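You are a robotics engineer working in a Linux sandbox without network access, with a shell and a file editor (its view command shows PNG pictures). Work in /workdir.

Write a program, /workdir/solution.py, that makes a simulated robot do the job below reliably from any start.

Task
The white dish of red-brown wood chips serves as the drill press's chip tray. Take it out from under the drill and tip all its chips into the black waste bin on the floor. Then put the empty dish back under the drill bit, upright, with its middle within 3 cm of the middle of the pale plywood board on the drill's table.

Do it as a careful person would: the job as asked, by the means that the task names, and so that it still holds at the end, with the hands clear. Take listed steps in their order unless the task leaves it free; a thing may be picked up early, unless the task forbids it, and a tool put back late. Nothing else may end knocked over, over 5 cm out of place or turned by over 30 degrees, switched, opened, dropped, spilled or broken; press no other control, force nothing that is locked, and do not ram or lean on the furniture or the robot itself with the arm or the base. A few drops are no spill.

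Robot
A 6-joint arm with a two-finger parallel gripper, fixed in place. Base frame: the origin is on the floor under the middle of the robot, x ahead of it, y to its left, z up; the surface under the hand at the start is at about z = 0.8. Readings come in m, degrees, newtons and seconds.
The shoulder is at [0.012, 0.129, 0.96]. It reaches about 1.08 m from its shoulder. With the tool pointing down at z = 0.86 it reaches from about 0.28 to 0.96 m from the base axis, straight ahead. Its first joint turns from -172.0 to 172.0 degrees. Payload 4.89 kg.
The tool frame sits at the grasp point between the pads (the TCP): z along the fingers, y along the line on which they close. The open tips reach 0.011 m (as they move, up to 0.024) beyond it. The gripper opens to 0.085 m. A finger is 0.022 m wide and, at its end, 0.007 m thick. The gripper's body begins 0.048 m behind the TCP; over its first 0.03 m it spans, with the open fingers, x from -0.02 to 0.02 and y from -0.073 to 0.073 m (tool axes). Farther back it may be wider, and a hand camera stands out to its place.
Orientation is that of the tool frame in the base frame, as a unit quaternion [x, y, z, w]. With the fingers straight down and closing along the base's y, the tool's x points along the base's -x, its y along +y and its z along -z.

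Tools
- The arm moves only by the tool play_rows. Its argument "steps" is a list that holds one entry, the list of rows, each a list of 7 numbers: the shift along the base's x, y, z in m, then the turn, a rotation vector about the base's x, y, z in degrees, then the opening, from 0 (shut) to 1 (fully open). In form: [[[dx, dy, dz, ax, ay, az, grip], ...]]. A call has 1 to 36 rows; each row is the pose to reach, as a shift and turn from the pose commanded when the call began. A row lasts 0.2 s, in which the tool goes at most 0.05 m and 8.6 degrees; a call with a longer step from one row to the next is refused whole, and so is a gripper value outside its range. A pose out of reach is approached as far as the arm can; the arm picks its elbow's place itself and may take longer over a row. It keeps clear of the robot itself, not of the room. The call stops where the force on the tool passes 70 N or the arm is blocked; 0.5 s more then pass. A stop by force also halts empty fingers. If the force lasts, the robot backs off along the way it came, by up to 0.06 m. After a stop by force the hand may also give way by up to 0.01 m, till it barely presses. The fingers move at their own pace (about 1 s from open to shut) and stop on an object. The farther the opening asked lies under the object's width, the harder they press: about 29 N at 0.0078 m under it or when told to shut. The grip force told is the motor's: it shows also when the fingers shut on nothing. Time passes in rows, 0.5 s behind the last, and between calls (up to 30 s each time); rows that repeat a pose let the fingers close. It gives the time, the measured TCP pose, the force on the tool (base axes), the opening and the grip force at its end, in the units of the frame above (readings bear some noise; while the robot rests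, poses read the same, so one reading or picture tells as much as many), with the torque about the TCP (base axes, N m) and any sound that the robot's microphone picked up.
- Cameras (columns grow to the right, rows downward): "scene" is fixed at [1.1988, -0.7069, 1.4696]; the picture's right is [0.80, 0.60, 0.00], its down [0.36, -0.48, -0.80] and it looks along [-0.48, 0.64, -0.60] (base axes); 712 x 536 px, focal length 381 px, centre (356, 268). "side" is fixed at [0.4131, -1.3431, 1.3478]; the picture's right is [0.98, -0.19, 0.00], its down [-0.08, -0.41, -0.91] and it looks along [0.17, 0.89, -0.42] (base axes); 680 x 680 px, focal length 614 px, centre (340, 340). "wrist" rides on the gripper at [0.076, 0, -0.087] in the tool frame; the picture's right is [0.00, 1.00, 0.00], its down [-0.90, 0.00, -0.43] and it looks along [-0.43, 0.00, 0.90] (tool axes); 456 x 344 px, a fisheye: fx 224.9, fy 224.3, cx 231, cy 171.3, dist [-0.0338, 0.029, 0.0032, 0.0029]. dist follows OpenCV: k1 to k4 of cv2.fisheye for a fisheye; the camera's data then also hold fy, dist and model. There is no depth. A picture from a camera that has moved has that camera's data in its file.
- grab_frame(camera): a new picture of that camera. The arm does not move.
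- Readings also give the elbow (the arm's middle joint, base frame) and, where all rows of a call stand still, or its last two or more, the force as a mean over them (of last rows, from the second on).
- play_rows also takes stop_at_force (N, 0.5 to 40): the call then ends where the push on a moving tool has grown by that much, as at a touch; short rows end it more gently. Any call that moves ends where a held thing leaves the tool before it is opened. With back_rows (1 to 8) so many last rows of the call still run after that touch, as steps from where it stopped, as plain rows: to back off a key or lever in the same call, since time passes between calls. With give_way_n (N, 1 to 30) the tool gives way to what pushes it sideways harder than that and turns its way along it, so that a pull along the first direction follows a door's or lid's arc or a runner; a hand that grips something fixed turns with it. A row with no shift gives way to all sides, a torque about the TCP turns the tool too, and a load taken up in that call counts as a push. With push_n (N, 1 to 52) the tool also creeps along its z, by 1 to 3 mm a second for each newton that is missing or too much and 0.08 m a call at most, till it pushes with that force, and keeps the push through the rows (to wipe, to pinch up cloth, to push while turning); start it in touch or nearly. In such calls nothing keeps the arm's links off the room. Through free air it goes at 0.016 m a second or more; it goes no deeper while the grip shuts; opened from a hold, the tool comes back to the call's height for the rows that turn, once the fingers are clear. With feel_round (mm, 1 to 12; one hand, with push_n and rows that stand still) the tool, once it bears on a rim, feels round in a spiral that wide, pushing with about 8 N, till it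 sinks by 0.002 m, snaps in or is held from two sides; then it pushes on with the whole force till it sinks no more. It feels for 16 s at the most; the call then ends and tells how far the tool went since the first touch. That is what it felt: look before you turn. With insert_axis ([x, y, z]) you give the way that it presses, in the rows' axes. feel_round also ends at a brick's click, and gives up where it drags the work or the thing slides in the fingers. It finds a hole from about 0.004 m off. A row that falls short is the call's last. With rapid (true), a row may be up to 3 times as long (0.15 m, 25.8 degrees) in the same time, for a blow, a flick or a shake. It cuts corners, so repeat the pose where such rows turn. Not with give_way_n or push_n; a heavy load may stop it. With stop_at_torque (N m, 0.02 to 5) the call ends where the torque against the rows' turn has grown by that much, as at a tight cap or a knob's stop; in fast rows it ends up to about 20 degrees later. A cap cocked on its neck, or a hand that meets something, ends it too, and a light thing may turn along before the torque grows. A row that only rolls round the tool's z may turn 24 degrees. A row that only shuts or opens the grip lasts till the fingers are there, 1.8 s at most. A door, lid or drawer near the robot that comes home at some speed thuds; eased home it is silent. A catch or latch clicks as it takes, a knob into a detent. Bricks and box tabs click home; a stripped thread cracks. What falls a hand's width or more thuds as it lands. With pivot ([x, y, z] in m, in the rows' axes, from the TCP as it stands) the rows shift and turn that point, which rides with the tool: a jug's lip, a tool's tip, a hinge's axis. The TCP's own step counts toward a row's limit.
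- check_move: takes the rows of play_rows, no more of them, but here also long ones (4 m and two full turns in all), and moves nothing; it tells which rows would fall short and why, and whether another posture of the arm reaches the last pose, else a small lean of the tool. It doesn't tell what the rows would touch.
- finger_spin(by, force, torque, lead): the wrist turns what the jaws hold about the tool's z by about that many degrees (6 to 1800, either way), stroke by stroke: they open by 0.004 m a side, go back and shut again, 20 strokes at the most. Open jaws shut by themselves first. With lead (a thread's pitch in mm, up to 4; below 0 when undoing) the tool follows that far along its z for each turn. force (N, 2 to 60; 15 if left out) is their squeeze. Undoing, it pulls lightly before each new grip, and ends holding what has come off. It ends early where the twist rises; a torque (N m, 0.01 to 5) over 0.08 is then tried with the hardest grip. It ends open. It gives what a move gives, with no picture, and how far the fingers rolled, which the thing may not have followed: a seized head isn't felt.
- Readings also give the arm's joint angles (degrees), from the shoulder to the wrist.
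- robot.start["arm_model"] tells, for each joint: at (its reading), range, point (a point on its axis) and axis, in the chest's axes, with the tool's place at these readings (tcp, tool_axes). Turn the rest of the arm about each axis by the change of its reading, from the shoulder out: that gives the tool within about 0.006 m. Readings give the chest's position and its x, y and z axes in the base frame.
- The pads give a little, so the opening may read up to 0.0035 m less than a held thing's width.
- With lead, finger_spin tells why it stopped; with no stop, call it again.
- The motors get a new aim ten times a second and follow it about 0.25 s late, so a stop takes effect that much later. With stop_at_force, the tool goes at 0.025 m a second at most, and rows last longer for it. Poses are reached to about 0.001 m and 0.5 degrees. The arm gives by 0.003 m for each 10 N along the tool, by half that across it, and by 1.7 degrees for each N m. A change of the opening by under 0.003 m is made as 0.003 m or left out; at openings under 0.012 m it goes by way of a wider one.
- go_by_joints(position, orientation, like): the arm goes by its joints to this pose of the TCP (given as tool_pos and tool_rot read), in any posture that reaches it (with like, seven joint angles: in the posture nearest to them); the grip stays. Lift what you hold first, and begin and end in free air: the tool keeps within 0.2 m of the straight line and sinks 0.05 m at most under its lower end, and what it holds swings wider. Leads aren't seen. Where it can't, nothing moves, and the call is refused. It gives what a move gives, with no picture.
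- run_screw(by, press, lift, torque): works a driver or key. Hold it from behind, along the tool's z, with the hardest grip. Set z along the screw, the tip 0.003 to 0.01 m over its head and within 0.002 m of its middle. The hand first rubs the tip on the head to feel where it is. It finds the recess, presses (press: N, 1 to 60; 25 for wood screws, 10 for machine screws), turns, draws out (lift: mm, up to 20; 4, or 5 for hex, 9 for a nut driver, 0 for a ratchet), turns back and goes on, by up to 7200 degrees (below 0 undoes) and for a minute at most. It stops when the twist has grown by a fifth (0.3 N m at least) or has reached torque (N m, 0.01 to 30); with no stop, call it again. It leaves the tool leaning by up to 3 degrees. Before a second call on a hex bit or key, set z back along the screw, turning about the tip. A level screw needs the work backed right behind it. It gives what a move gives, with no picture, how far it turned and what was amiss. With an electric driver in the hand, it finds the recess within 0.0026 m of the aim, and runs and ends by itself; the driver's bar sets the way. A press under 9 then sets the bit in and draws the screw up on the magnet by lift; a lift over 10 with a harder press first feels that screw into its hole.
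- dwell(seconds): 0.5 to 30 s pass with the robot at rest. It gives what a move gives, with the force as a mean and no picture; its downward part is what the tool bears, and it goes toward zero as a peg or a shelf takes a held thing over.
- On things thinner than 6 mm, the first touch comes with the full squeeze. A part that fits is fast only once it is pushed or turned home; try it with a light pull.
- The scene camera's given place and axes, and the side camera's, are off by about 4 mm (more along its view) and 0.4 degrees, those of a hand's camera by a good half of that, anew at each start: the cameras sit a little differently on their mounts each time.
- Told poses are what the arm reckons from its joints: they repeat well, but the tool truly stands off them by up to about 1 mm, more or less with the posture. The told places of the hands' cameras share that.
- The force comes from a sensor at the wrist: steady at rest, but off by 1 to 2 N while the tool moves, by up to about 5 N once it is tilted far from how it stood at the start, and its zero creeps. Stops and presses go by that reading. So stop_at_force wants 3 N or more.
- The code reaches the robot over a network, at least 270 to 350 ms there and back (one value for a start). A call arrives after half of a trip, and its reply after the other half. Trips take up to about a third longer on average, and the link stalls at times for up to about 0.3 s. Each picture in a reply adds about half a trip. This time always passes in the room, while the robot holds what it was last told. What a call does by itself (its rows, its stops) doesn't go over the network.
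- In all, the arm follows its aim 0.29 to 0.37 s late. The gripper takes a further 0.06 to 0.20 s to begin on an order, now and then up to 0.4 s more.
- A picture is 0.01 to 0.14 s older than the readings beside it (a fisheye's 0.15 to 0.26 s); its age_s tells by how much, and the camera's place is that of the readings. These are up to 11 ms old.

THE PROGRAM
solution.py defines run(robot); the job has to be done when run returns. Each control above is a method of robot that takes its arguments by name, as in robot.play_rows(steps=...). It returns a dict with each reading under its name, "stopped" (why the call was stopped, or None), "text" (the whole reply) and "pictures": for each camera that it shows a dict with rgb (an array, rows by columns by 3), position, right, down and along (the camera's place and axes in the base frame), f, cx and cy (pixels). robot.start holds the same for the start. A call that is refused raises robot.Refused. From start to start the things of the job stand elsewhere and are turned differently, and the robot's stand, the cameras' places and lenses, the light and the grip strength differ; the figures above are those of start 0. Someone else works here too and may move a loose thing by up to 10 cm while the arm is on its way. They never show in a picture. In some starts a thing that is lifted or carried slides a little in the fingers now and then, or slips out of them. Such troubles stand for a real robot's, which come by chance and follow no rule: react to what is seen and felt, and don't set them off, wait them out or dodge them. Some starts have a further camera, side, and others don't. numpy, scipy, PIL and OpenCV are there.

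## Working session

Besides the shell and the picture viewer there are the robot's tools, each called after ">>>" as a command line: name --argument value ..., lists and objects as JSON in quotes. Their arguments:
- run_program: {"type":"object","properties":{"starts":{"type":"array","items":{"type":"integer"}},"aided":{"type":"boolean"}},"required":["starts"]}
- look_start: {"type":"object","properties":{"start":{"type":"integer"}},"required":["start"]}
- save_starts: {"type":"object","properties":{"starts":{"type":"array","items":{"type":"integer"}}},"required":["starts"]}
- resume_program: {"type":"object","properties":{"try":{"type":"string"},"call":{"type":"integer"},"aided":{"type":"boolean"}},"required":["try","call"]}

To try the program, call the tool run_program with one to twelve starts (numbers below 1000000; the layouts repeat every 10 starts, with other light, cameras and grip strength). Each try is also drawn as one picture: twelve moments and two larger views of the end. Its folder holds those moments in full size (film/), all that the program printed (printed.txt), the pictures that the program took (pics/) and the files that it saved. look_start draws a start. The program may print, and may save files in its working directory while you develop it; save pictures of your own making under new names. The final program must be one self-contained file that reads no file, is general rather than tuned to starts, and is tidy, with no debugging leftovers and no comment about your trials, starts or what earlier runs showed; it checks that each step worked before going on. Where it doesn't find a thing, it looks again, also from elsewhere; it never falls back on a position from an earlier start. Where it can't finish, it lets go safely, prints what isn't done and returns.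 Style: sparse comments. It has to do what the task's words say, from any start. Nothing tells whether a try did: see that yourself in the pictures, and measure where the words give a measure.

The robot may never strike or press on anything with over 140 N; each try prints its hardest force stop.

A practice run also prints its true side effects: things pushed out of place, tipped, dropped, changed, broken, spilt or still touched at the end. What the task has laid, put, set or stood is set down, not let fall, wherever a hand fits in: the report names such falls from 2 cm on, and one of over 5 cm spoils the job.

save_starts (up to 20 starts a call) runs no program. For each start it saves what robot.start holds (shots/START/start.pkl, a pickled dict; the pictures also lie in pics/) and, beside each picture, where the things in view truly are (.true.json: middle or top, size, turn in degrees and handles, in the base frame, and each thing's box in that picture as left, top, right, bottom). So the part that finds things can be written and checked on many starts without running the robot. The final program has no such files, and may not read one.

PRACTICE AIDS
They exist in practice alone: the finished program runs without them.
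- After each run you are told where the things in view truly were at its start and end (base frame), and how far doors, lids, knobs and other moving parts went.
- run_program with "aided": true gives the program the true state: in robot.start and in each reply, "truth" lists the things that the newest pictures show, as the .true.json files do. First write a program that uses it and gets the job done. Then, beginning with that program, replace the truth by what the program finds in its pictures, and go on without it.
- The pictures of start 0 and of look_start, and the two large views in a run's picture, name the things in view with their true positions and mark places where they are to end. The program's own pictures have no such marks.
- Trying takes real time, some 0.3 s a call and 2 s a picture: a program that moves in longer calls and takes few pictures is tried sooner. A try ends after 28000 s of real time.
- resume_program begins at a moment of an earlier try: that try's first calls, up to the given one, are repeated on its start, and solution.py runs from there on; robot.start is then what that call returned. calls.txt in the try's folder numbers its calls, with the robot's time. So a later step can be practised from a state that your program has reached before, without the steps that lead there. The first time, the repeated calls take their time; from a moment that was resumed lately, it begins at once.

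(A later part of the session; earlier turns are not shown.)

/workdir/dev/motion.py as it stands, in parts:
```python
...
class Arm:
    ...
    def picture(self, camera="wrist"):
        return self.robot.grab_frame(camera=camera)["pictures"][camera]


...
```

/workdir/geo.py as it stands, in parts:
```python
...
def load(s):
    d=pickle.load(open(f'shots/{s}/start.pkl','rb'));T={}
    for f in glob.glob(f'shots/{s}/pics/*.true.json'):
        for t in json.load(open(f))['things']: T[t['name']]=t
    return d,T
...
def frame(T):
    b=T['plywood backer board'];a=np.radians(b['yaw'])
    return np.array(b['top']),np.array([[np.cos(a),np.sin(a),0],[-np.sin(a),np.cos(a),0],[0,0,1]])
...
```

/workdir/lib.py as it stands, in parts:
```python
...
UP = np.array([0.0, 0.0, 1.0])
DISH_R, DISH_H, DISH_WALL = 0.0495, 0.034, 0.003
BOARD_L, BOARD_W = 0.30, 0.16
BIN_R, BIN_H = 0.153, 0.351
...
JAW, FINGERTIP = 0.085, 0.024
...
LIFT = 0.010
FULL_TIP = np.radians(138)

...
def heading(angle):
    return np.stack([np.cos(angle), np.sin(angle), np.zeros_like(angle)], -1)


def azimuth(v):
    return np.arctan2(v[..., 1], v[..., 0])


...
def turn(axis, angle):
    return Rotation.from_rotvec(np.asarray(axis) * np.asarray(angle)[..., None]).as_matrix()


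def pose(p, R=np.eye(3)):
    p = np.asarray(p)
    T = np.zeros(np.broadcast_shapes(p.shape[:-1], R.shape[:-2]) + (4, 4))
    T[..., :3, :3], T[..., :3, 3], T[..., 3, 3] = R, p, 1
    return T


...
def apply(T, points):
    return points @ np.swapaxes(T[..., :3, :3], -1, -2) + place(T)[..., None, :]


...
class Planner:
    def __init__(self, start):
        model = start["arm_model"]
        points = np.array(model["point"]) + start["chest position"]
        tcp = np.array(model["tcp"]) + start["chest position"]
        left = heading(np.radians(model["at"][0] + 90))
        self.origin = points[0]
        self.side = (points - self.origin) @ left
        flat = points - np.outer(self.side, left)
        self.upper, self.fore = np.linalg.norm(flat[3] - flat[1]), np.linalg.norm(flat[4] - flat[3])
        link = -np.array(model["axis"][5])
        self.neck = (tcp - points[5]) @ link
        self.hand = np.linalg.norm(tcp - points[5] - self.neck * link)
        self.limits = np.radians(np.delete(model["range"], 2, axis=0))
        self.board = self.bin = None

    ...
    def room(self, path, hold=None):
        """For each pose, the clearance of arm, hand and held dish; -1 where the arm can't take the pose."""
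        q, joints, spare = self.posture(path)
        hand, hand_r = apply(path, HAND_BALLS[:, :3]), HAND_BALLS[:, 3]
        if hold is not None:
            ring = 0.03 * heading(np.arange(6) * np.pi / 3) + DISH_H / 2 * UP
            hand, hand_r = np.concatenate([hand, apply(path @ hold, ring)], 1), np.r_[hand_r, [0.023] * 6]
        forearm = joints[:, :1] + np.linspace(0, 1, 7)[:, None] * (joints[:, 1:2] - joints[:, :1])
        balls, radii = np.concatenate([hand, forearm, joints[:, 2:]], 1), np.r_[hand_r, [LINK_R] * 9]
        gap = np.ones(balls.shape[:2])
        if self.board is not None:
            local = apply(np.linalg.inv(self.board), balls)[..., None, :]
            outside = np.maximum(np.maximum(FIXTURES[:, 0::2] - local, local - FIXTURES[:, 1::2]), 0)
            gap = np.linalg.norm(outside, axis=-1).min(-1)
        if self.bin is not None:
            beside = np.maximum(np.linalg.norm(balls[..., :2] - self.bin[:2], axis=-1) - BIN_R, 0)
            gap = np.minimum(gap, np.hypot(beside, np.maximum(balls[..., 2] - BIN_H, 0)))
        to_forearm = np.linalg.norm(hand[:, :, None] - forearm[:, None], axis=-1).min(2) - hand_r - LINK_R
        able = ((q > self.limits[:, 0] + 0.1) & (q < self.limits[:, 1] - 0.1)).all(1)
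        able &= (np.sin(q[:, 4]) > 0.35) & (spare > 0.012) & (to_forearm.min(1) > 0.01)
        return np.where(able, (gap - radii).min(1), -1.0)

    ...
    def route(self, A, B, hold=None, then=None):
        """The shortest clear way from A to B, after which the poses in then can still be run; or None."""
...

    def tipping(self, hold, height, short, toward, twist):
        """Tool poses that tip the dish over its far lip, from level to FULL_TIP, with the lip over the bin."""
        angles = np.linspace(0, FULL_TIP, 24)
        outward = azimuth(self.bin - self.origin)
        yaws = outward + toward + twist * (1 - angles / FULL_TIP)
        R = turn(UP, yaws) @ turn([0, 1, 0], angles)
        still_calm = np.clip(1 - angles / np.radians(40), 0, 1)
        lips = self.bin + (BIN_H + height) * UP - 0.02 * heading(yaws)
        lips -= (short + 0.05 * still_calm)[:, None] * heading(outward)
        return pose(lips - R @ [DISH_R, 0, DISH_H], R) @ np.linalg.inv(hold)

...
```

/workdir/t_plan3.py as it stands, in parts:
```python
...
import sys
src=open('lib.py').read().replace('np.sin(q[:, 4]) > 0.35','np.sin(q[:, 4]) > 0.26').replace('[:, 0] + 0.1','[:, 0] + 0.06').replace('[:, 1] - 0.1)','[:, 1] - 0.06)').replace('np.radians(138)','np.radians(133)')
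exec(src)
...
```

```bash
cd /workdir; python3 - <<'E'
import re
p='src/c_plan.py';s=open(p).read()
s=s.replace('np.sin(q[:, 4]) > 0.35','np.sin(q[:, 4]) > 0.27').replace('[:, 0] + 0.1)','[:, 0] + 0.06)').replace('[:, 1] - 0.1)','[:, 1] - 0.06)')
a=s.index('    def tipping(')
s=s[:a]+'''    def tipping(self, hold, full, height, short, toward, twist):
        """Tool poses that tip the dish over its far lip, from level to the angle full, with the lip over the bin."""
        angles = np.linspace(0, full, 20)
        outward = azimuth(self.bin - self.origin)
        yaws = outward + toward + twist * (1 - angles / full)
        R = turn(UP, yaws) @ turn([0, 1, 0], angles)
        still_calm = np.clip(1 - angles / np.radians(40), 0, 1)
        lips = self.bin + (BIN_H + height) * UP - 0.015 * heading(yaws)
        lips -= (short + 0.03 * still_calm)[:, None] * heading(outward)
        return pose(lips - R @ [DISH_R, 0, DISH_H], R) @ np.linalg.inv(hold)

    def pours(self, start, hold, full):
        """(Way to the bin, tipping poses), the lowest and best centred first."""
        options = itertools.product(np.arange(0.18, 0.55, 0.04), (0, 0.025, 0.05, 0.075),
                                    np.radians(np.arange(140, 300, 10)), np.radians([0, 40, -40, 80, -80]))
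        for option in sorted(options, key=lambda o: o[0] + 2 * o[1] + 40 * o[1]**2 + 0.02 * abs(o[3])):
            tip = self.tipping(hold, full, *option)
            if self.room(tip[[0, 10, -1]], hold).min() > 0.04 and self.room(tip, hold).min() > 0.04:
                way = self.route(start, tip[0], hold, then=tip)
                if way is not None:
                    self.option = option
                    yield way, tip
'''
open(p,'w').write(s)
p='src/a_base.py';s=open(p).read();s=s.replace('np.radians(138)','np.radians(133)');open(p,'w').write(s)
E
cat > src/b_vision.py <<'E'


# ---------------------------------------------------------------- seeing

# The fingers and knuckles as the hand camera sees them when nearly shut: one half, in the tool frame.
HAND_OUTLINE = np.array([[0.012, 0, 0.028], [0.012, 0.021, 0.028], [0.016, 0.03, -0.012], [0.02, 0.045, -0.02],
                         [0.022, 0.075, -0.055], [0.05, 0.075, -0.085], [0.05, 0, -0.09]])


class View:
    """One picture. Its maps are NaN where the hand or the edge of the lens hides the room."""

    def __init__(self, camera, tool=None):
        self.camera = camera
        self.position = np.asarray(camera["position"], float)
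        self.axes = np.array([camera["right"], camera["down"], camera["along"]], float)
        self.tool = tool
        rgb = cv2.GaussianBlur(np.asarray(camera["rgb"], np.float32), (0, 0), 0.7)
        hidden = np.zeros(rgb.shape[:2], np.uint8)
        if camera.get("model") == "fisheye":
            cv2.circle(hidden, (int(camera["cx"]), int(camera["cy"])), int(1.03 * camera["f"]), 1, -1)
            hidden = 1 - hidden
        if tool is not None:
            self.hide(hidden, apply(tool, np.r_[HAND_OUTLINE, HAND_OUTLINE[::-1] * [1, -1, 1]]))
        rgb[hidden > 0] = np.nan
        self.pale = np.log(rgb.min(2) + 12)
        self.bright = np.log(rgb.mean(2) + 12)
        self.redness = np.log((rgb[..., 0] + 4) / (rgb[..., 1] + 4))
        self.warmth = np.log((rgb[..., 0] + 4) / (rgb[..., 2] + 4))
        self.chips = np.clip((self.redness - 0.42) / 0.14, 0, 1)

    def hide(self, image, outline, value=1):
        dense = np.linspace(outline, np.roll(outline, -1, 0), 6, axis=1).reshape(-1, 3)
        cv2.fillPoly(image, [np.round(self.pixels(dense)).astype(np.int32)], value)

    def pixels(self, points):
        c = self.camera
        x, y, z = np.moveaxis((points - self.position).astype(np.float32) @ self.axes.T.astype(np.float32), -1, 0)
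        if c.get("model") == "fisheye":
            off = np.hypot(x, y) + 1e-9
            t = np.arctan2(off, z)
            scale = t * np.polyval(np.r_[c["dist"][::-1], 1].astype(np.float32), t * t) / off
        else:
            scale = 1 / np.maximum(z, 1e-3)
        return np.stack([c["cx"] + c["f"] * scale * x, c["cy"] + c.get("fy", c["f"]) * scale * y], -1)

    @staticmethod
    def read(image, pixels):
        grid = np.clip(pixels, -9, 9999).astype(np.float32).reshape(-1, pixels.shape[-2], 2)
        return cv2.remap(image, grid, None, cv2.INTER_LINEAR, borderValue=np.nan).reshape(pixels.shape[:-1])

    def at(self, image, points):
        return self.read(image, self.pixels(points))

    def across(self, image, outline, offsets):
        """The map read along closed outlines (anticlockwise from above), so many pixels outside of them."""
        pixels = self.pixels(outline)
        along = np.roll(pixels, -1, -2) - np.roll(pixels, 1, -2)
        outward = along[..., ::-1] * [-1, 1] / (np.linalg.norm(along, axis=-1, keepdims=True) + 1e-6)
        return [self.read(image, pixels + offset * outward) for offset in offsets]


def vote(contrast, scale):
    """Mean agreement along the last axis, from -1 to 1; hidden points count as 0."""
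    return np.nan_to_num(contrast / (np.abs(contrast) + scale)).mean(-1)


def seen_mean(values):
    seen = np.isfinite(values)
    return np.where(seen, values, 0).sum(-1) / np.maximum(seen.sum(-1), 1), seen.mean(-1)


def lattice(*axes):
    return np.stack(np.meshgrid(*axes, indexing="ij"), -1).reshape(-1, len(axes))


def scored(score, candidates):
    return np.concatenate([score(part) for part in np.array_split(candidates, len(candidates) // 4000 + 1)])


def climb(score, guess, steps, reach=2, rounds=3):
    """Best parameters on a lattice about the guess, made finer each round."""
    best, steps = np.asarray(guess, float), np.asarray(steps, float)
    for _ in range(rounds):
        candidates = best + lattice(*[np.arange(-n, n + 1) * step if step else [0.0]
                                      for n, step in zip(np.broadcast_to(reach, steps.shape), steps)])
        scores = scored(score, candidates)
        best, steps, reach = candidates[scores.argmax()], steps / 2, 2
    return best, scores.max()


def circle(radius, z=0.0, count=48):
    return radius * heading(np.arange(count) * 2 * np.pi / count) + z * UP


def rectangle(grow, per_side):
    corners = np.array([[1, 1, 0], [-1, 1, 0], [-1, -1, 0], [1, -1, 0]]) * [BOARD_L / 2 + grow, BOARD_W / 2 + grow, 0]
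    share = (np.arange(per_side)[:, None] + 0.5) / per_side
    return (corners[:, None] + share * (np.roll(corners, -1, 0) - corners)[:, None]).reshape(-1, 3)


def board_pose(p):
    return pose(p[..., :3], turn(UP, p[..., 3]))


def board_patch(view, p, per_side=4):
    """How well a pale, plain rectangle with a dark border on all sides fits."""
    T = board_pose(p)
    inner, outer = apply(T, rectangle(-0.016, per_side)), apply(T, rectangle(0.016, per_side))
    contrast = view.at(view.pale, inner) - view.at(view.pale, outer) - 0.25 - np.abs(view.at(view.warmth, inner))
    sides = vote(contrast.reshape(-1, 4, per_side), 0.3)
    return (sides.mean(1) + sides.min(1)) / 2


def board_edges(view, p, width):
    inner, outer = view.across(view.pale, apply(board_pose(p), rectangle(0, 20)), (-width, width))
    return vote(inner - outer, 0.8)


def spot_board(view, origin):
    """The likeliest board in a picture, anywhere in reach: (score, [x, y, z, yaw])."""
    cells = lattice(np.arange(-1.1, 1.2, 0.018), np.arange(-1.1, 1.1, 0.018), np.arange(0.88, 1.1, 0.035))
    distance = np.linalg.norm(cells[:, :2] - origin[:2], axis=1)
    cells = cells[(distance > 0.5) & (distance < 1.1) & (cells[:, 2] < view.position[2] - 0.15)]
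    if not len(cells):
        return -1.0, None
    facing = azimuth(cells - origin)
    probes = cells[:, None] + np.array([-0.09, 0, 0.09])[:, None] * heading(facing - np.pi / 2)[:, None]
    plain = scored(lambda P: (view.at(view.pale, P) > np.nanpercentile(view.pale, 60)).sum(1), probes) >= 2
    if not plain.any():
        return -1.0, None
    candidates = np.concatenate([np.c_[cells[plain], facing[plain] + np.radians(off - 90)]
                                 for off in range(-40, 41, 10)])
    scores = scored(lambda p: board_patch(view, p), candidates)
    fits = [climb(lambda p: board_patch(view, p, 8), candidates[i], [0.008, 0.008, 0.012, 0.06], rounds=2)
            for i in np.argsort(-scores)[:4]]
    best, score = max(fits, key=lambda fit: fit[1])
    return score, best


def fit_board(views, guess):
    """The board's outline fitted to all the views: ([x, y, z, yaw], share of its visible edge that agrees)."""
    best, _ = climb(lambda p: sum(board_patch(view, p, 8) for view in views), guess, [0.01, 0.01, 0.01, 0.05], 3, 1)
    for width, step in ((7, 0.005), (3.5, 0.002), (1.8, 0.001)):
        for _ in range(2):
            best, _ = climb(lambda p: sum(board_edges(view, p, width) for view in views), best,
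                            [step, step, step, 6 * step], rounds=2)
    inner, outer = views[-1].across(views[-1].pale, apply(board_pose(best), rectangle(0, 20)), (-2.5, 2.5))
    agreed, seen = seen_mean(np.where(np.isfinite(inner - outer), inner - outer > 0.25, np.nan))
    return best, agreed if seen > 0.4 else 0.0


def bin_patch(view, p):
    """How well a black opening with a lighter floor about it fits."""
    centres = np.c_[p, np.zeros(len(p))][:, None]
    inner = view.at(view.bright, centres + circle(BIN_R - 0.025, BIN_H, 24))
    outer = view.at(view.bright, centres + circle(BIN_R + 0.03, BIN_H, 24))
    return vote(outer - inner - 0.15, 0.4)


def spot_bin(view, origin, near=None):
    """The likeliest bin in a picture: (score, place on the floor)."""
    cells = lattice(np.arange(-1.1, 1.3, 0.015), np.arange(-1.2, 1.2, 0.015))
    distance = np.linalg.norm(cells - origin[:2], axis=1)
    cells = cells[(distance > 0.4) & (distance < 1.2)]
    if near is not None:
        cells = cells[np.linalg.norm(cells - near[:2], axis=1) < 0.2]
    best = cells[scored(lambda p: bin_patch(view, p), cells).argmax()]

    def edges(p):
        rims = np.c_[p, np.zeros(len(p))][:, None] + circle(BIN_R, BIN_H)
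        inner, outer = view.across(view.bright, rims, (-2.5, 2.5))
        return vote(outer - inner, 0.5) + 0.5 * bin_patch(view, p)

    best, _ = climb(edges, best, [0.005, 0.005], 5)
    return bin_patch(view, best[None])[0], np.r_[best, 0.0]


def rim_score(view, T):
    """How well dish poses fit: the rim is a pale ring with an edge on its outer side and on its inner side."""
    inner, outer = view.across(view.pale, apply(T, circle(DISH_R, DISH_H - 0.001, 64)), (-1.3, 1.3))
    outside = np.maximum(inner - outer, 0.5 * (outer - inner))
    inner, outer = view.across(view.pale, apply(T, circle(DISH_R - DISH_WALL, DISH_H, 64)), (-1.3, 1.3))
    return vote(outside, 0.12) + vote(outer - inner, 0.12)


def chips_seen(view, T):
    """The share of the dish's opening that shows chips."""
    rings = np.concatenate([circle(r, DISH_H, int(3000 * r)) for r in np.arange(0.002, DISH_R - 0.006, 0.002)])
    return seen_mean(view.at(view.chips, apply(T, rings)))[0]


def spot_chips(view, near, radius):
    """The foot of the likeliest dish with chips about near: (score, place)."""
    cells = near + lattice(np.arange(-radius, radius, 0.005), np.arange(-radius, radius, 0.005), [0.0])
    disc, ring = np.r_[circle(0.01, 0.02, 6), circle(0.024, 0.02, 14)], circle(DISH_R - 0.002, DISH_H, 24)

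    def score(p):
        chips, seen = seen_mean(view.at(view.chips, p[:, None] + disc))
        white, _ = seen_mean(np.clip(1.3 - 2 * view.at(view.warmth, p[:, None] + ring), 0, 1))
        return chips * white * np.minimum(2 * seen, 1)

    scores = scored(score, cells)
    return scores.max(), cells[scores > scores.max() - 0.04].mean(0) if scores.max() > 0.2 else near


def fit_standing(view, guess, radius, rise=0.0):
    """The dish standing upright within radius of the guess and within rise of its height: (score, place)."""
    reach = [int(radius / 0.0015)] * 2 + [int(np.ceil(rise / 0.002))]
    best, score = climb(lambda p: rim_score(view, pose(p)), guess, [0.0015, 0.0015, 0.002 if rise else 0], reach)
    return score, best


def slid_hold(hold, p):
    """The hold after a slide along the fingers and turns about the tool's x and y at the pads."""
    pads = np.array([0, 0, FINGERTIP - 0.012])
    R = turn([1, 0, 0], p[..., 1]) @ turn([0, 1, 0], p[..., 2])
    return pose(pads - R @ pads + p[..., :1] * UP, R) @ hold


def fit_held(view, hold):
    """How the dish has moved in the fingers since it lay at hold: (score, [slide, droop, roll])."""
    candidates = lattice(np.arange(-0.004, 0.026, 0.002), np.radians(np.arange(-16, 17, 2)),
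                         np.radians(np.arange(-24, 25, 3)))

    def score(p):
        return rim_score(view, view.tool @ slid_hold(hold, p)) - 0.15 * np.abs(p[:, 1:]).sum(1)

    best, value = climb(score, candidates[scored(score, candidates).argmax()], [0.001, 0.017, 0.025])
    return value, best
E
cat src/a_base.py src/b_vision.py src/c_plan.py > lib.py; cat > t_board.py <<'E'
from lib import *
from geo import load,frame
import time,sys
np.set_printoptions(linewidth=200,suppress=True,precision=3)
for s in range(20):
    d,T=load(s);k=Planner(d)
    b=T['plywood backer board'];tb=np.r_[b['top'],np.radians(b['yaw'])];tn=np.array(T['waste bin']['centre'])*[1,1,0]
    for cam in ['scene','side']:
        v=View(d['pictures'][cam]);t=time.time()
        sc,p=spot_board(v,k.origin);t1=time.time()-t
        sb,pb=spot_bin(v,k.origin)
        print(s,cam,'board %.2f'%sc,None if p is None else p-tb,'%.1fs'%t1,'  bin %.2f'%sb,(pb-tn)[:2])
E
python3 t_board.py
```

```text
0 scene board 0.33 [ 0.041 -0.088  0.038  0.027] 0.6s   bin 0.54 [-0.006  0.01 ]
0 side board 0.32 [-0.015 -0.192  0.038  0.062] 0.3s   bin 0.68 [0.004 0.003]
1 scene board 0.64 [-0.026 -0.026  0.038  0.008] 0.2s   bin 0.74 [-0.007 -0.005]
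1 side board 0.07 [ 0.926 -1.218 -0.061 -2.603] 0.1s   bin 0.74 [0.    0.006]
2 scene board 0.46 [ 0.048 -0.047  0.038 -0.02 ] 0.8s   bin 0.58 [-0.011  0.001]
2 side board -1.00 None 0.0s   bin 0.65 [-0.004  0.006]
3 scene board 0.51 [ 0.017 -0.206  0.073 -0.138] 0.4s   bin 0.55 [ 0.005 -0.022]
3 side board -1.00 None 0.0s   bin 0.50 [ 0.01  -0.013]
4 scene board 0.68 [ 0.043 -0.058  0.032  0.032] 0.6s   bin 0.58 [ 0.006 -0.009]
4 side board 0.14 [ 0.031 -0.228  0.038 -0.008] 0.3s   bin 0.71 [-0.004  0.004]
5 scene board 0.18 [ 0.002  0.041 -0.044 -0.229] 0.4s   bin 0.57 [ 0.003 -0.008]
5 side board 0.03 [-0.18  -0.991 -0.096 -1.712] 0.1s   bin 0.66 [ 0.004 -0.002]
6 scene board 0.52 [ 0.061 -0.056  0.044 -0.036] 0.7s   bin 0.58 [-0.008  0.002]
6 side board -1.00 None 0.0s   bin 0.57 [0.005 0.004]
7 scene board -0.00 [ 0.012 -0.016  0.003 -0.049] 0.7s   bin 0.65 [-0.009  0.003]
7 side board 0.08 [-0.052 -1.324 -0.043 -1.098] 0.1s   bin 0.70 [0.001 0.005]
8 scene board 0.47 [ 0.086 -0.144  0.073 -0.109] 0.4s   bin 0.47 [-0.    -0.001]
8 side board 0.03 [-0.972 -0.252 -0.126  2.024] 0.1s   bin 0.51 [0.008 0.006]
9 scene board 0.69 [ 0.007 -0.074  0.038  0.004] 0.3s   bin 0.52 [-0.002 -0.004]
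9 side board -0.41 [ 0.083 -0.502 -0.102 -0.751] 0.0s   bin 0.73 [0.006 0.007]
10 scene board 0.46 [ 0.019 -0.076  0.061  0.035] 0.4s   bin 0.53 [0.003 0.004]
10 side board -1.00 None 0.0s   bin 0.58 [0.002 0.011]
11 scene board 0.62 [-0.03  -0.038  0.073 -0.027] 0.2s   bin 0.71 [ 0.01  -0.007]
11 side board 0.08 [ 0.97  -1.018 -0.126 -2.145] 0.2s   bin 0.74 [-0.004  0.007]
12 scene board 0.71 [ 0.008 -0.063  0.05   0.005] 0.4s   bin 0.50 [-0.011  0.008]
12 side board 0.01 [-1.18  -0.633 -0.072 -2.795] 0.1s   bin 0.62 [-0.     0.001]
13 scene board 0.66 [-0.075  0.015  0.032 -0.06 ] 0.1s   bin 0.68 [-0.013  0.021]
13 side board -1.00 None 0.0s   bin 0.51 [ 0.007 -0.007]
14 scene board 0.47 [ 0.07  -0.13   0.073 -0.116] 0.6s   bin 0.58 [-0.007  0.007]
14 side board 0.03 [-0.47  -1.    -0.085 -1.743] 0.1s   bin 0.70 [0.001 0.011]
15 scene board 0.57 [-0.062  0.011  0.067 -0.041] 0.2s   bin 0.38 [ 0.014 -0.003]
15 side board -0.00 [-0.242  0.043  0.038 -0.029] 0.2s   bin 0.43 [-0.002 -0.003]
16 scene board 0.61 [ 0.027 -0.042  0.044  0.02 ] 0.5s   bin 0.64 [-0.003  0.005]
16 side board -1.00 None 0.0s   bin 0.64 [-0.005  0.017]
17 scene board 0.55 [-0.064  0.008  0.061 -0.106] 0.2s   bin 0.29 [0.002 0.003]
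17 side board 0.12 [ 0.386 -0.238 -0.067  0.133] 0.2s   bin 0.24 [ 0.017 -0.009]
18 scene board 0.65 [-0.036  0.02   0.073 -0.009] 0.2s   bin 0.77 [ 0.011 -0.019]
18 side board -1.00 None 0.0s   bin 0.20 [-0.048  0.041]
19 scene board 0.67 [ 0.051 -0.04   0.038  0.001] 0.7s   bin 0.54 [-0.01  -0.009]
19 side board 0.15 [-0.001 -0.05   0.003  0.088] 0.1s   bin 0.76 [-0.002  0.005]
```

```bash
cd /workdir && ls && ls src dev runs && cat src/a_base.py
```

```text
dev
geo.py
lib.py
mont.py
pics
runs
sheet.py
shots
solution.py
src
start0
summ.py
t_board.py
t_plan.py
t_plan2.py
t_plan3.py
dev:
explore1.py
explore2.py
explore3.py
explore4.py
motion.py
plan.py

runs:
002_start8
003_start5
004_start4
004_start5
005_start4

src:
a_base.py
b_vision.py
c_plan.py
"""Empties the drill press's chip dish into the waste bin and puts it back under the bit."""
import itertools

import cv2
import numpy as np
from scipy.spatial.transform import Rotation

UP = np.array([0.0, 0.0, 1.0])

DISH_R, DISH_H, DISH_WALL = 0.0495, 0.034, 0.003
BOARD_L, BOARD_W = 0.30, 0.16
BIN_R, BIN_H = 0.153, 0.351
BENCH_BELOW_BOARD = 0.182

JAW, FINGERTIP = 0.085, 0.024
STRADDLE = 0.021
LEAN = np.radians(25)
BITE = 0.028
LIFT = 0.010
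FULL_TIP = np.radians(133)

# Boxes round the fixed parts, from the board's middle: along it, toward the column, up.
FIXTURES = np.array([
    [-2.00, 0.26, -0.43, 0.50, -1.00, -BENCH_BELOW_BOARD],  # bench
    [-0.22, 0.25, -0.14, 0.25, -0.18, 0.00],  # drill table
    [0.35, 0.42, -0.11, 0.11, -1.00, 0.01],  # roller stand
    [-0.04, 0.04, 0.14, 0.23, 0.00, 0.30],  # column
    [-0.005, 0.005, 0.019, 0.029, 0.057, 0.17],  # bit
    [-0.025, 0.025, 0.00, 0.05, 0.165, 0.27],  # chuck
    [-0.07, 0.07, -0.045, 0.40, 0.26, 0.45],  # head
    [-0.03, 0.02, -0.08, 0.00, 0.30, 0.38],  # switch
    [-0.09, 0.09, -0.09, 0.40, 0.42, 0.56],  # belt cover
    [0.07, 0.17, -0.02, 0.30, 0.18, 0.52],  # feed handle
    [-0.10, -0.06, 0.00, 0.05, 0.26, 0.35],  # quill lock
    [-2.00, 2.00, 0.45, 0.60, -1.00, 1.50],  # wall
])
# Balls round the hand and its camera, in the tool frame: x, y, z, radius.
HAND_BALLS = np.array([
    [0, 0.014, -0.015, 0.015], [0, -0.014, -0.015, 0.015], [0, 0.03, -0.045, 0.018], [0, -0.03, -0.045, 0.018],
    [0, 0.046, -0.07, 0.02], [0, -0.046, -0.07, 0.02], [0, 0, -0.1, 0.042], [0, 0, -0.14, 0.042],
    [0, 0, -0.19, 0.042], [0.08, 0, -0.095, 0.03],
])
LINK_R = 0.055


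class Trouble(Exception):
    """The job can't go on."""


class Slid(Exception):
    """The dish needs a fresh grip."""


class Lost(Exception):
    """The dish has left the fingers."""


# ---------------------------------------------------------------- poses

def heading(angle):
    return np.stack([np.cos(angle), np.sin(angle), np.zeros_like(angle)], -1)


def azimuth(v):
    return np.arctan2(v[..., 1], v[..., 0])


def wrap(angle):
    return (angle + np.pi) % (2 * np.pi) - np.pi


def turn(axis, angle):
    return Rotation.from_rotvec(np.asarray(axis) * np.asarray(angle)[..., None]).as_matrix()


def pose(p, R=np.eye(3)):
    p = np.asarray(p)
    T = np.zeros(np.broadcast_shapes(p.shape[:-1], R.shape[:-2]) + (4, 4))
    T[..., :3, :3], T[..., :3, 3], T[..., 3, 3] = R, p, 1
    return T


def place(T):
    return T[..., :3, 3]


def shifted(T, by):
    return pose(place(T) + by, T[..., :3, :3])


def apply(T, points):
    return points @ np.swapaxes(T[..., :3, :3], -1, -2) + place(T)[..., None, :]


def rotation_between(A, B):
    return Rotation.from_matrix(B[..., :3, :3] @ np.swapaxes(A[..., :3, :3], -1, -2)).as_rotvec()


def blend(A, B, s):
    s = np.asarray(s)
    return pose(place(A) + s[..., None] * (place(B) - place(A)), turn(rotation_between(A, B), s) @ A[..., :3, :3])


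def step_lengths(path):
    return np.linalg.norm(np.diff(place(path), axis=0), axis=1)


def leaning(p, facing, lean):
    """The hand at p, its fingers leaning toward facing and closing that way, its camera on the right."""
    z = np.sin(lean) * heading(facing) - np.cos(lean) * UP
    x = heading(facing - np.pi / 2)
    return pose(p, np.c_[x, np.cross(z, x), z])


def pinch(dish_at, facing):
    """The hand on the near wall of a dish that stands at dish_at."""
    rim = leaning(dish_at - (DISH_R - DISH_WALL / 2) * heading(facing) + DISH_H * UP, facing, LEAN)
    return shifted(rim, (BITE - FINGERTIP) * rim[:3, 2])


def backed(T, distance):
    return shifted(T, -distance * T[:3, 2])


# The dish in the tool frame. Its own frame has the origin under its middle and x away from the fingers.
IDEAL_HOLD = np.linalg.inv(pinch(np.zeros(3), 0.0))
```

```bash
cd /workdir && cat src/b_vision.py
```

```text
# ---------------------------------------------------------------- seeing

# The fingers and knuckles as the hand camera sees them when nearly shut: one half, in the tool frame.
HAND_OUTLINE = np.array([[0.012, 0, 0.028], [0.012, 0.021, 0.028], [0.016, 0.03, -0.012], [0.02, 0.045, -0.02],
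                         [0.022, 0.075, -0.055], [0.05, 0.075, -0.085], [0.05, 0, -0.09]])


class View:
    """One picture. Its maps are NaN where the hand or the edge of the lens hides the room."""

    def __init__(self, camera, tool=None):
        self.camera = camera
        self.position = np.asarray(camera["position"], float)
        self.axes = np.array([camera["right"], camera["down"], camera["along"]], float)
        self.tool = tool
        rgb = cv2.GaussianBlur(np.asarray(camera["rgb"], np.float32), (0, 0), 0.7)
        hidden = np.zeros(rgb.shape[:2], np.uint8)
        if camera.get("model") == "fisheye":
            cv2.circle(hidden, (int(camera["cx"]), int(camera["cy"])), int(1.03 * camera["f"]), 1, -1)
            hidden = 1 - hidden
        if tool is not None:
            self.hide(hidden, apply(tool, np.r_[HAND_OUTLINE, HAND_OUTLINE[::-1] * [1, -1, 1]]))
        rgb[hidden > 0] = np.nan
        self.pale = np.log(rgb.min(2) + 12)
        self.bright = np.log(rgb.mean(2) + 12)
        self.redness = np.log((rgb[..., 0] + 4) / (rgb[..., 1] + 4))
        self.warmth = np.log((rgb[..., 0] + 4) / (rgb[..., 2] + 4))
        self.chips = np.clip((self.redness - 0.42) / 0.14, 0, 1)

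    def hide(self, image, outline, value=1):
        dense = np.linspace(outline, np.roll(outline, -1, 0), 6, axis=1).reshape(-1, 3)
        cv2.fillPoly(image, [np.round(self.pixels(dense)).astype(np.int32)], value)

    def pixels(self, points):
        c = self.camera
        x, y, z = np.moveaxis((points - self.position).astype(np.float32) @ self.axes.T.astype(np.float32), -1, 0)
        if c.get("model") == "fisheye":
            off = np.hypot(x, y) + 1e-9
            t = np.arctan2(off, z)
            scale = t * np.polyval(np.r_[c["dist"][::-1], 1].astype(np.float32), t * t) / off
        else:
            scale = 1 / np.maximum(z, 1e-3)
        return np.stack([c["cx"] + c["f"] * scale * x, c["cy"] + c.get("fy", c["f"]) * scale * y], -1)

    @staticmethod
    def read(image, pixels):
        grid = np.clip(pixels, -9, 9999).astype(np.float32).reshape(-1, pixels.shape[-2], 2)
        return cv2.remap(image, grid, None, cv2.INTER_LINEAR, borderValue=np.nan).reshape(pixels.shape[:-1])

    def at(self, image, points):
        return self.read(image, self.pixels(points))

    def across(self, image, outline, offsets):
        """The map read along closed outlines (anticlockwise from above), so many pixels outside of them."""
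        pixels = self.pixels(outline)
        along = np.roll(pixels, -1, -2) - np.roll(pixels, 1, -2)
        outward = along[..., ::-1] * [-1, 1] / (np.linalg.norm(along, axis=-1, keepdims=True) + 1e-6)
        return [self.read(image, pixels + offset * outward) for offset in offsets]


def vote(contrast, scale):
    """Mean agreement along the last axis, from -1 to 1; hidden points count as 0."""
    return np.nan_to_num(contrast / (np.abs(contrast) + scale)).mean(-1)


def seen_mean(values):
    seen = np.isfinite(values)
    return np.where(seen, values, 0).sum(-1) / np.maximum(seen.sum(-1), 1), seen.mean(-1)


def lattice(*axes):
    return np.stack(np.meshgrid(*axes, indexing="ij"), -1).reshape(-1, len(axes))


def scored(score, candidates):
    return np.concatenate([score(part) for part in np.array_split(candidates, len(candidates) // 4000 + 1)])


def climb(score, guess, steps, reach=2, rounds=3):
    """Best parameters on a lattice about the guess, made finer each round."""
    best, steps = np.asarray(guess, float), np.asarray(steps, float)
    for _ in range(rounds):
        candidates = best + lattice(*[np.arange(-n, n + 1) * step if step else [0.0]
                                      for n, step in zip(np.broadcast_to(reach, steps.shape), steps)])
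        scores = scored(score, candidates)
        best, steps, reach = candidates[scores.argmax()], steps / 2, 2
    return best, scores.max()


def circle(radius, z=0.0, count=48):
    return radius * heading(np.arange(count) * 2 * np.pi / count) + z * UP


def rectangle(grow, per_side):
    corners = np.array([[1, 1, 0], [-1, 1, 0], [-1, -1, 0], [1, -1, 0]]) * [BOARD_L / 2 + grow, BOARD_W / 2 + grow, 0]
    share = (np.arange(per_side)[:, None] + 0.5) / per_side
    return (corners[:, None] + share * (np.roll(corners, -1, 0) - corners)[:, None]).reshape(-1, 3)


def board_pose(p):
    return pose(p[..., :3], turn(UP, p[..., 3]))


def board_patch(view, p, per_side=4):
    """How well a pale, plain rectangle with a dark border on all sides fits."""
    T = board_pose(p)
    inner, outer = apply(T, rectangle(-0.016, per_side)), apply(T, rectangle(0.016, per_side))
    contrast = view.at(view.pale, inner) - view.at(view.pale, outer) - 0.25 - np.abs(view.at(view.warmth, inner))
    sides = vote(contrast.reshape(-1, 4, per_side), 0.3)
    return (sides.mean(1) + sides.min(1)) / 2


def board_edges(view, p, width):
    inner, outer = view.across(view.pale, apply(board_pose(p), rectangle(0, 20)), (-width, width))
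    return vote(inner - outer, 0.8)


def spot_board(view, origin):
    """The likeliest board in a picture, anywhere in reach: (score, [x, y, z, yaw])."""
    cells = lattice(np.arange(-1.1, 1.2, 0.018), np.arange(-1.1, 1.1, 0.018), np.arange(0.88, 1.1, 0.035))
    distance = np.linalg.norm(cells[:, :2] - origin[:2], axis=1)
    cells = cells[(distance > 0.5) & (distance < 1.1) & (cells[:, 2] < view.position[2] - 0.15)]
    if not len(cells):
        return -1.0, None
    facing = azimuth(cells - origin)
    probes = cells[:, None] + np.array([-0.09, 0, 0.09])[:, None] * heading(facing - np.pi / 2)[:, None]
    plain = scored(lambda P: (view.at(view.pale, P) > np.nanpercentile(view.pale, 60)).sum(1), probes) >= 2
    if not plain.any():
        return -1.0, None
    candidates = np.concatenate([np.c_[cells[plain], facing[plain] + np.radians(off - 90)]
                                 for off in range(-40, 41, 10)])
    scores = scored(lambda p: board_patch(view, p), candidates)
    fits = [climb(lambda p: board_patch(view, p, 8), candidates[i], [0.008, 0.008, 0.012, 0.06], rounds=2)
            for i in np.argsort(-scores)[:4]]
    best, score = max(fits, key=lambda fit: fit[1])
    return score, best


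def fit_board(views, guess):
    """The board's outline fitted to all the views: ([x, y, z, yaw], share of its visible edge that agrees)."""
    best, _ = climb(lambda p: sum(board_patch(view, p, 8) for view in views), guess, [0.01, 0.01, 0.01, 0.05], 3, 1)
    for width, step in ((7, 0.005), (3.5, 0.002), (1.8, 0.001)):
        for _ in range(2):
            best, _ = climb(lambda p: sum(board_edges(view, p, width) for view in views), best,
                            [step, step, step, 6 * step], rounds=2)
    inner, outer = views[-1].across(views[-1].pale, apply(board_pose(best), rectangle(0, 20)), (-2.5, 2.5))
    agreed, seen = seen_mean(np.where(np.isfinite(inner - outer), inner - outer > 0.25, np.nan))
    return best, agreed if seen > 0.4 else 0.0


def bin_patch(view, p):
    """How well a black opening with a lighter floor about it fits."""
    centres = np.c_[p, np.zeros(len(p))][:, None]
    inner = view.at(view.bright, centres + circle(BIN_R - 0.025, BIN_H, 24))
    outer = view.at(view.bright, centres + circle(BIN_R + 0.03, BIN_H, 24))
    return vote(outer - inner - 0.15, 0.4)


def spot_bin(view, origin, near=None):
    """The likeliest bin in a picture: (score, place on the floor)."""
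    cells = lattice(np.arange(-1.1, 1.3, 0.015), np.arange(-1.2, 1.2, 0.015))
    distance = np.linalg.norm(cells - origin[:2], axis=1)
    cells = cells[(distance > 0.4) & (distance < 1.2)]
    if near is not None:
        cells = cells[np.linalg.norm(cells - near[:2], axis=1) < 0.2]
    best = cells[scored(lambda p: bin_patch(view, p), cells).argmax()]

    def edges(p):
        rims = np.c_[p, np.zeros(len(p))][:, None] + circle(BIN_R, BIN_H)
        inner, outer = view.across(view.bright, rims, (-2.5, 2.5))
        return vote(outer - inner, 0.5) + 0.5 * bin_patch(view, p)

    best, _ = climb(edges, best, [0.005, 0.005], 5)
    return bin_patch(view, best[None])[0], np.r_[best, 0.0]


def rim_score(view, T):
    """How well dish poses fit: the rim is a pale ring with an edge on its outer side and on its inner side."""
    inner, outer = view.across(view.pale, apply(T, circle(DISH_R, DISH_H - 0.001, 64)), (-1.3, 1.3))
    outside = np.maximum(inner - outer, 0.5 * (outer - inner))
    inner, outer = view.across(view.pale, apply(T, circle(DISH_R - DISH_WALL, DISH_H, 64)), (-1.3, 1.3))
    return vote(outside, 0.12) + vote(outer - inner, 0.12)


def chips_seen(view, T):
    """The share of the dish's opening that shows chips."""
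    rings = np.concatenate([circle(r, DISH_H, int(3000 * r)) for r in np.arange(0.002, DISH_R - 0.006, 0.002)])
    return seen_mean(view.at(view.chips, apply(T, rings)))[0]


def spot_chips(view, near, radius):
    """The foot of the likeliest dish with chips about near: (score, place)."""
    cells = near + lattice(np.arange(-radius, radius, 0.005), np.arange(-radius, radius, 0.005), [0.0])
    disc, ring = np.r_[circle(0.01, 0.02, 6), circle(0.024, 0.02, 14)], circle(DISH_R - 0.002, DISH_H, 24)

    def score(p):
        chips, seen = seen_mean(view.at(view.chips, p[:, None] + disc))
        white, _ = seen_mean(np.clip(1.3 - 2 * view.at(view.warmth, p[:, None] + ring), 0, 1))
        return chips * white * np.minimum(2 * seen, 1)

    scores = scored(score, cells)
    return scores.max(), cells[scores > scores.max() - 0.04].mean(0) if scores.max() > 0.2 else near


def fit_standing(view, guess, radius, rise=0.0):
    """The dish standing upright within radius of the guess and within rise of its height: (score, place)."""
    reach = [int(radius / 0.0015)] * 2 + [int(np.ceil(rise / 0.002))]
    best, score = climb(lambda p: rim_score(view, pose(p)), guess, [0.0015, 0.0015, 0.002 if rise else 0], reach)
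    return score, best


def slid_hold(hold, p):
    """The hold after a slide along the fingers and turns about the tool's x and y at the pads."""
    pads = np.array([0, 0, FINGERTIP - 0.012])
    R = turn([1, 0, 0], p[..., 1]) @ turn([0, 1, 0], p[..., 2])
    return pose(pads - R @ pads + p[..., :1] * UP, R) @ hold


def fit_held(view, hold):
    """How the dish has moved in the fingers since it lay at hold: (score, [slide, droop, roll])."""
    candidates = lattice(np.arange(-0.004, 0.026, 0.002), np.radians(np.arange(-16, 17, 2)),
                         np.radians(np.arange(-24, 25, 3)))

    def score(p):
        return rim_score(view, view.tool @ slid_hold(hold, p)) - 0.15 * np.abs(p[:, 1:]).sum(1)

    best, value = climb(score, candidates[scored(score, candidates).argmax()], [0.001, 0.017, 0.025])
    return value, best
```

```bash
cd /workdir && cat src/c_plan.py
```

```text
# ---------------------------------------------------------------- planning

class Planner:
    def __init__(self, start):
        model = start["arm_model"]
        points = np.array(model["point"]) + start["chest position"]
        tcp = np.array(model["tcp"]) + start["chest position"]
        left = heading(np.radians(model["at"][0] + 90))
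        self.origin = points[0]
        self.side = (points - self.origin) @ left
        flat = points - np.outer(self.side, left)
        self.upper, self.fore = np.linalg.norm(flat[3] - flat[1]), np.linalg.norm(flat[4] - flat[3])
        link = -np.array(model["axis"][5])
        self.neck = (tcp - points[5]) @ link
        self.hand = np.linalg.norm(tcp - points[5] - self.neck * link)
        self.limits = np.radians(np.delete(model["range"], 2, axis=0))
        self.board = self.bin = None

    def posture(self, path):
        """Joint angles, the places of elbow and wrist joints, and the reach to spare, for each pose."""
        x, z = path[:, :3, 0], path[:, :3, 2]
        wrist = place(path) - self.hand * z
        w = wrist - self.origin
        q1 = azimuth(w) - np.arcsin(np.clip(self.side[5] / np.hypot(w[:, 0], w[:, 1]), -1, 1))
        out, left = heading(q1), heading(q1 + np.pi / 2)
        q5 = np.arccos(np.clip((z * left).sum(1), -1, 1))
        neck = np.unwrap(np.pi / 2 + np.arctan2(-(z * out).sum(1), -z[:, 2]))
        link = np.sin(neck)[:, None] * out + np.cos(neck)[:, None] * UP
        knuckle = wrist - self.neck * link
        ahead, above = ((knuckle - self.origin) * out).sum(1), knuckle[:, 2] - self.origin[2]
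        span = np.hypot(ahead, above)
        q3 = np.arccos(np.clip((span**2 - self.upper**2 - self.fore**2) / (2 * self.upper * self.fore), -1, 1))
        q2 = np.arctan2(ahead, above) - np.arctan2(self.fore * np.sin(q3), self.upper + self.fore * np.cos(q3))
        q4 = q2 + q3 - neck + np.pi / 2
        q6 = np.unwrap(np.arctan2(-(x * np.cross(z, link)).sum(1), -(x * link).sum(1)))
        elbow = self.origin + self.upper * (np.sin(q2)[:, None] * out + np.cos(q2)[:, None] * UP) + self.side[3] * left
        joints = np.stack([elbow, knuckle + (self.side[4] - self.side[5]) * left, knuckle, wrist], 1)
        return np.c_[q1, q2, q3, q4, q5, q6], joints, self.upper + self.fore - span

    def room(self, path, hold=None):
        """For each pose, the clearance of arm, hand and held dish; -1 where the arm can't take the pose."""
        q, joints, spare = self.posture(path)
        hand, hand_r = apply(path, HAND_BALLS[:, :3]), HAND_BALLS[:, 3]
        if hold is not None:
            ring = 0.03 * heading(np.arange(6) * np.pi / 3) + DISH_H / 2 * UP
            hand, hand_r = np.concatenate([hand, apply(path @ hold, ring)], 1), np.r_[hand_r, [0.023] * 6]
        forearm = joints[:, :1] + np.linspace(0, 1, 7)[:, None] * (joints[:, 1:2] - joints[:, :1])
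        balls, radii = np.concatenate([hand, forearm, joints[:, 2:]], 1), np.r_[hand_r, [LINK_R] * 9]
        gap = np.ones(balls.shape[:2])
        if self.board is not None:
            local = apply(np.linalg.inv(self.board), balls)[..., None, :]
            outside = np.maximum(np.maximum(FIXTURES[:, 0::2] - local, local - FIXTURES[:, 1::2]), 0)
            gap = np.linalg.norm(outside, axis=-1).min(-1)
        if self.bin is not None:
            beside = np.maximum(np.linalg.norm(balls[..., :2] - self.bin[:2], axis=-1) - BIN_R, 0)
            gap = np.minimum(gap, np.hypot(beside, np.maximum(balls[..., 2] - BIN_H, 0)))
        to_forearm = np.linalg.norm(hand[:, :, None] - forearm[:, None], axis=-1).min(2) - hand_r - LINK_R
        able = ((q > self.limits[:, 0] + 0.06) & (q < self.limits[:, 1] - 0.06)).all(1)
        able &= (np.sin(q[:, 4]) > 0.27) & (spare > 0.012) & (to_forearm.min(1) > 0.01)
        return np.where(able, (gap - radii).min(1), -1.0)

    def polar(self, T):
        v = place(T) - self.origin
        return np.array([np.hypot(v[0], v[1]), azimuth(v), v[2]])

    def routes(self, A, B):
        """Ways from A to B that arc round the arm's base, with and without a via point, turning either way."""
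        a, b = self.polar(A), self.polar(B)
        least = wrap(azimuth(B[:3, 0]) - azimuth(A[:3, 0]))
        vias = [(a + b) / 2]
        for share, inward, rise in itertools.product((0.02, 0.25, 0.5, 0.75, 0.98), (0, 0.1, 0.2), (0, 0.07)):
            via = a + share * (b - a)
            vias.append([via[0] - inward, via[1], max(a[2], b[2]) + rise])
        for via in vias:
            r, angle, z = np.r_[np.linspace(a, via, 13), np.linspace(via, b, 13)[1:]].T
            points = self.origin + r[:, None] * heading(angle) + z[:, None] * UP
            run = np.r_[0, np.cumsum(np.linalg.norm(np.diff(points, axis=0), axis=1) + 1e-5)]
            share = run / run[-1]
            for yaw in (least, least - np.copysign(2 * np.pi, least)):
                tilt = blend(A, pose(place(A), turn(UP, -yaw) @ B[:3, :3]), share)[:, :3, :3]
                yield run[-1] + 0.03 * abs(yaw), pose(points, turn(UP, share * yaw) @ tilt)

    def route(self, A, B, hold=None, then=None):
        """The shortest clear way from A to B, after which the poses in then can still be run; or None."""
        margin = min(0.04, self.room(np.stack([A, B]), hold).min() - 0.003)
        if margin < 0:
            return None
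        for _, way in sorted(self.routes(A, B), key=lambda option: option[0]):
            room = self.room(way if then is None else np.r_[way, then], hold)
            if room[:len(way)].min() > margin and room.min() > 0:
                return way
        return None

    def tipping(self, hold, full, height, short, toward, twist):
        """Tool poses that tip the dish over its far lip, from level to the angle full, with the lip over the bin."""
        angles = np.linspace(0, full, 20)
        outward = azimuth(self.bin - self.origin)
        yaws = outward + toward + twist * (1 - angles / full)
        R = turn(UP, yaws) @ turn([0, 1, 0], angles)
        still_calm = np.clip(1 - angles / np.radians(40), 0, 1)
        lips = self.bin + (BIN_H + height) * UP - 0.015 * heading(yaws)
        lips -= (short + 0.03 * still_calm)[:, None] * heading(outward)
        return pose(lips - R @ [DISH_R, 0, DISH_H], R) @ np.linalg.inv(hold)

    def pours(self, start, hold, full):
        """(Way to the bin, tipping poses), the lowest and best centred first."""
        options = itertools.product(np.arange(0.18, 0.55, 0.04), (0, 0.025, 0.05, 0.075),
                                    np.radians(np.arange(140, 300, 10)), np.radians([0, 40, -40, 80, -80]))
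        for option in sorted(options, key=lambda o: o[0] + 2 * o[1] + 40 * o[1]**2 + 0.02 * abs(o[3])):
            tip = self.tipping(hold, full, *option)
            if self.room(tip[[0, 10, -1]], hold).min() > 0.04 and self.room(tip, hold).min() > 0.04:
                way = self.route(start, tip[0], hold, then=tip)
                if way is not None:
                    self.option = option
                    yield way, tip
```

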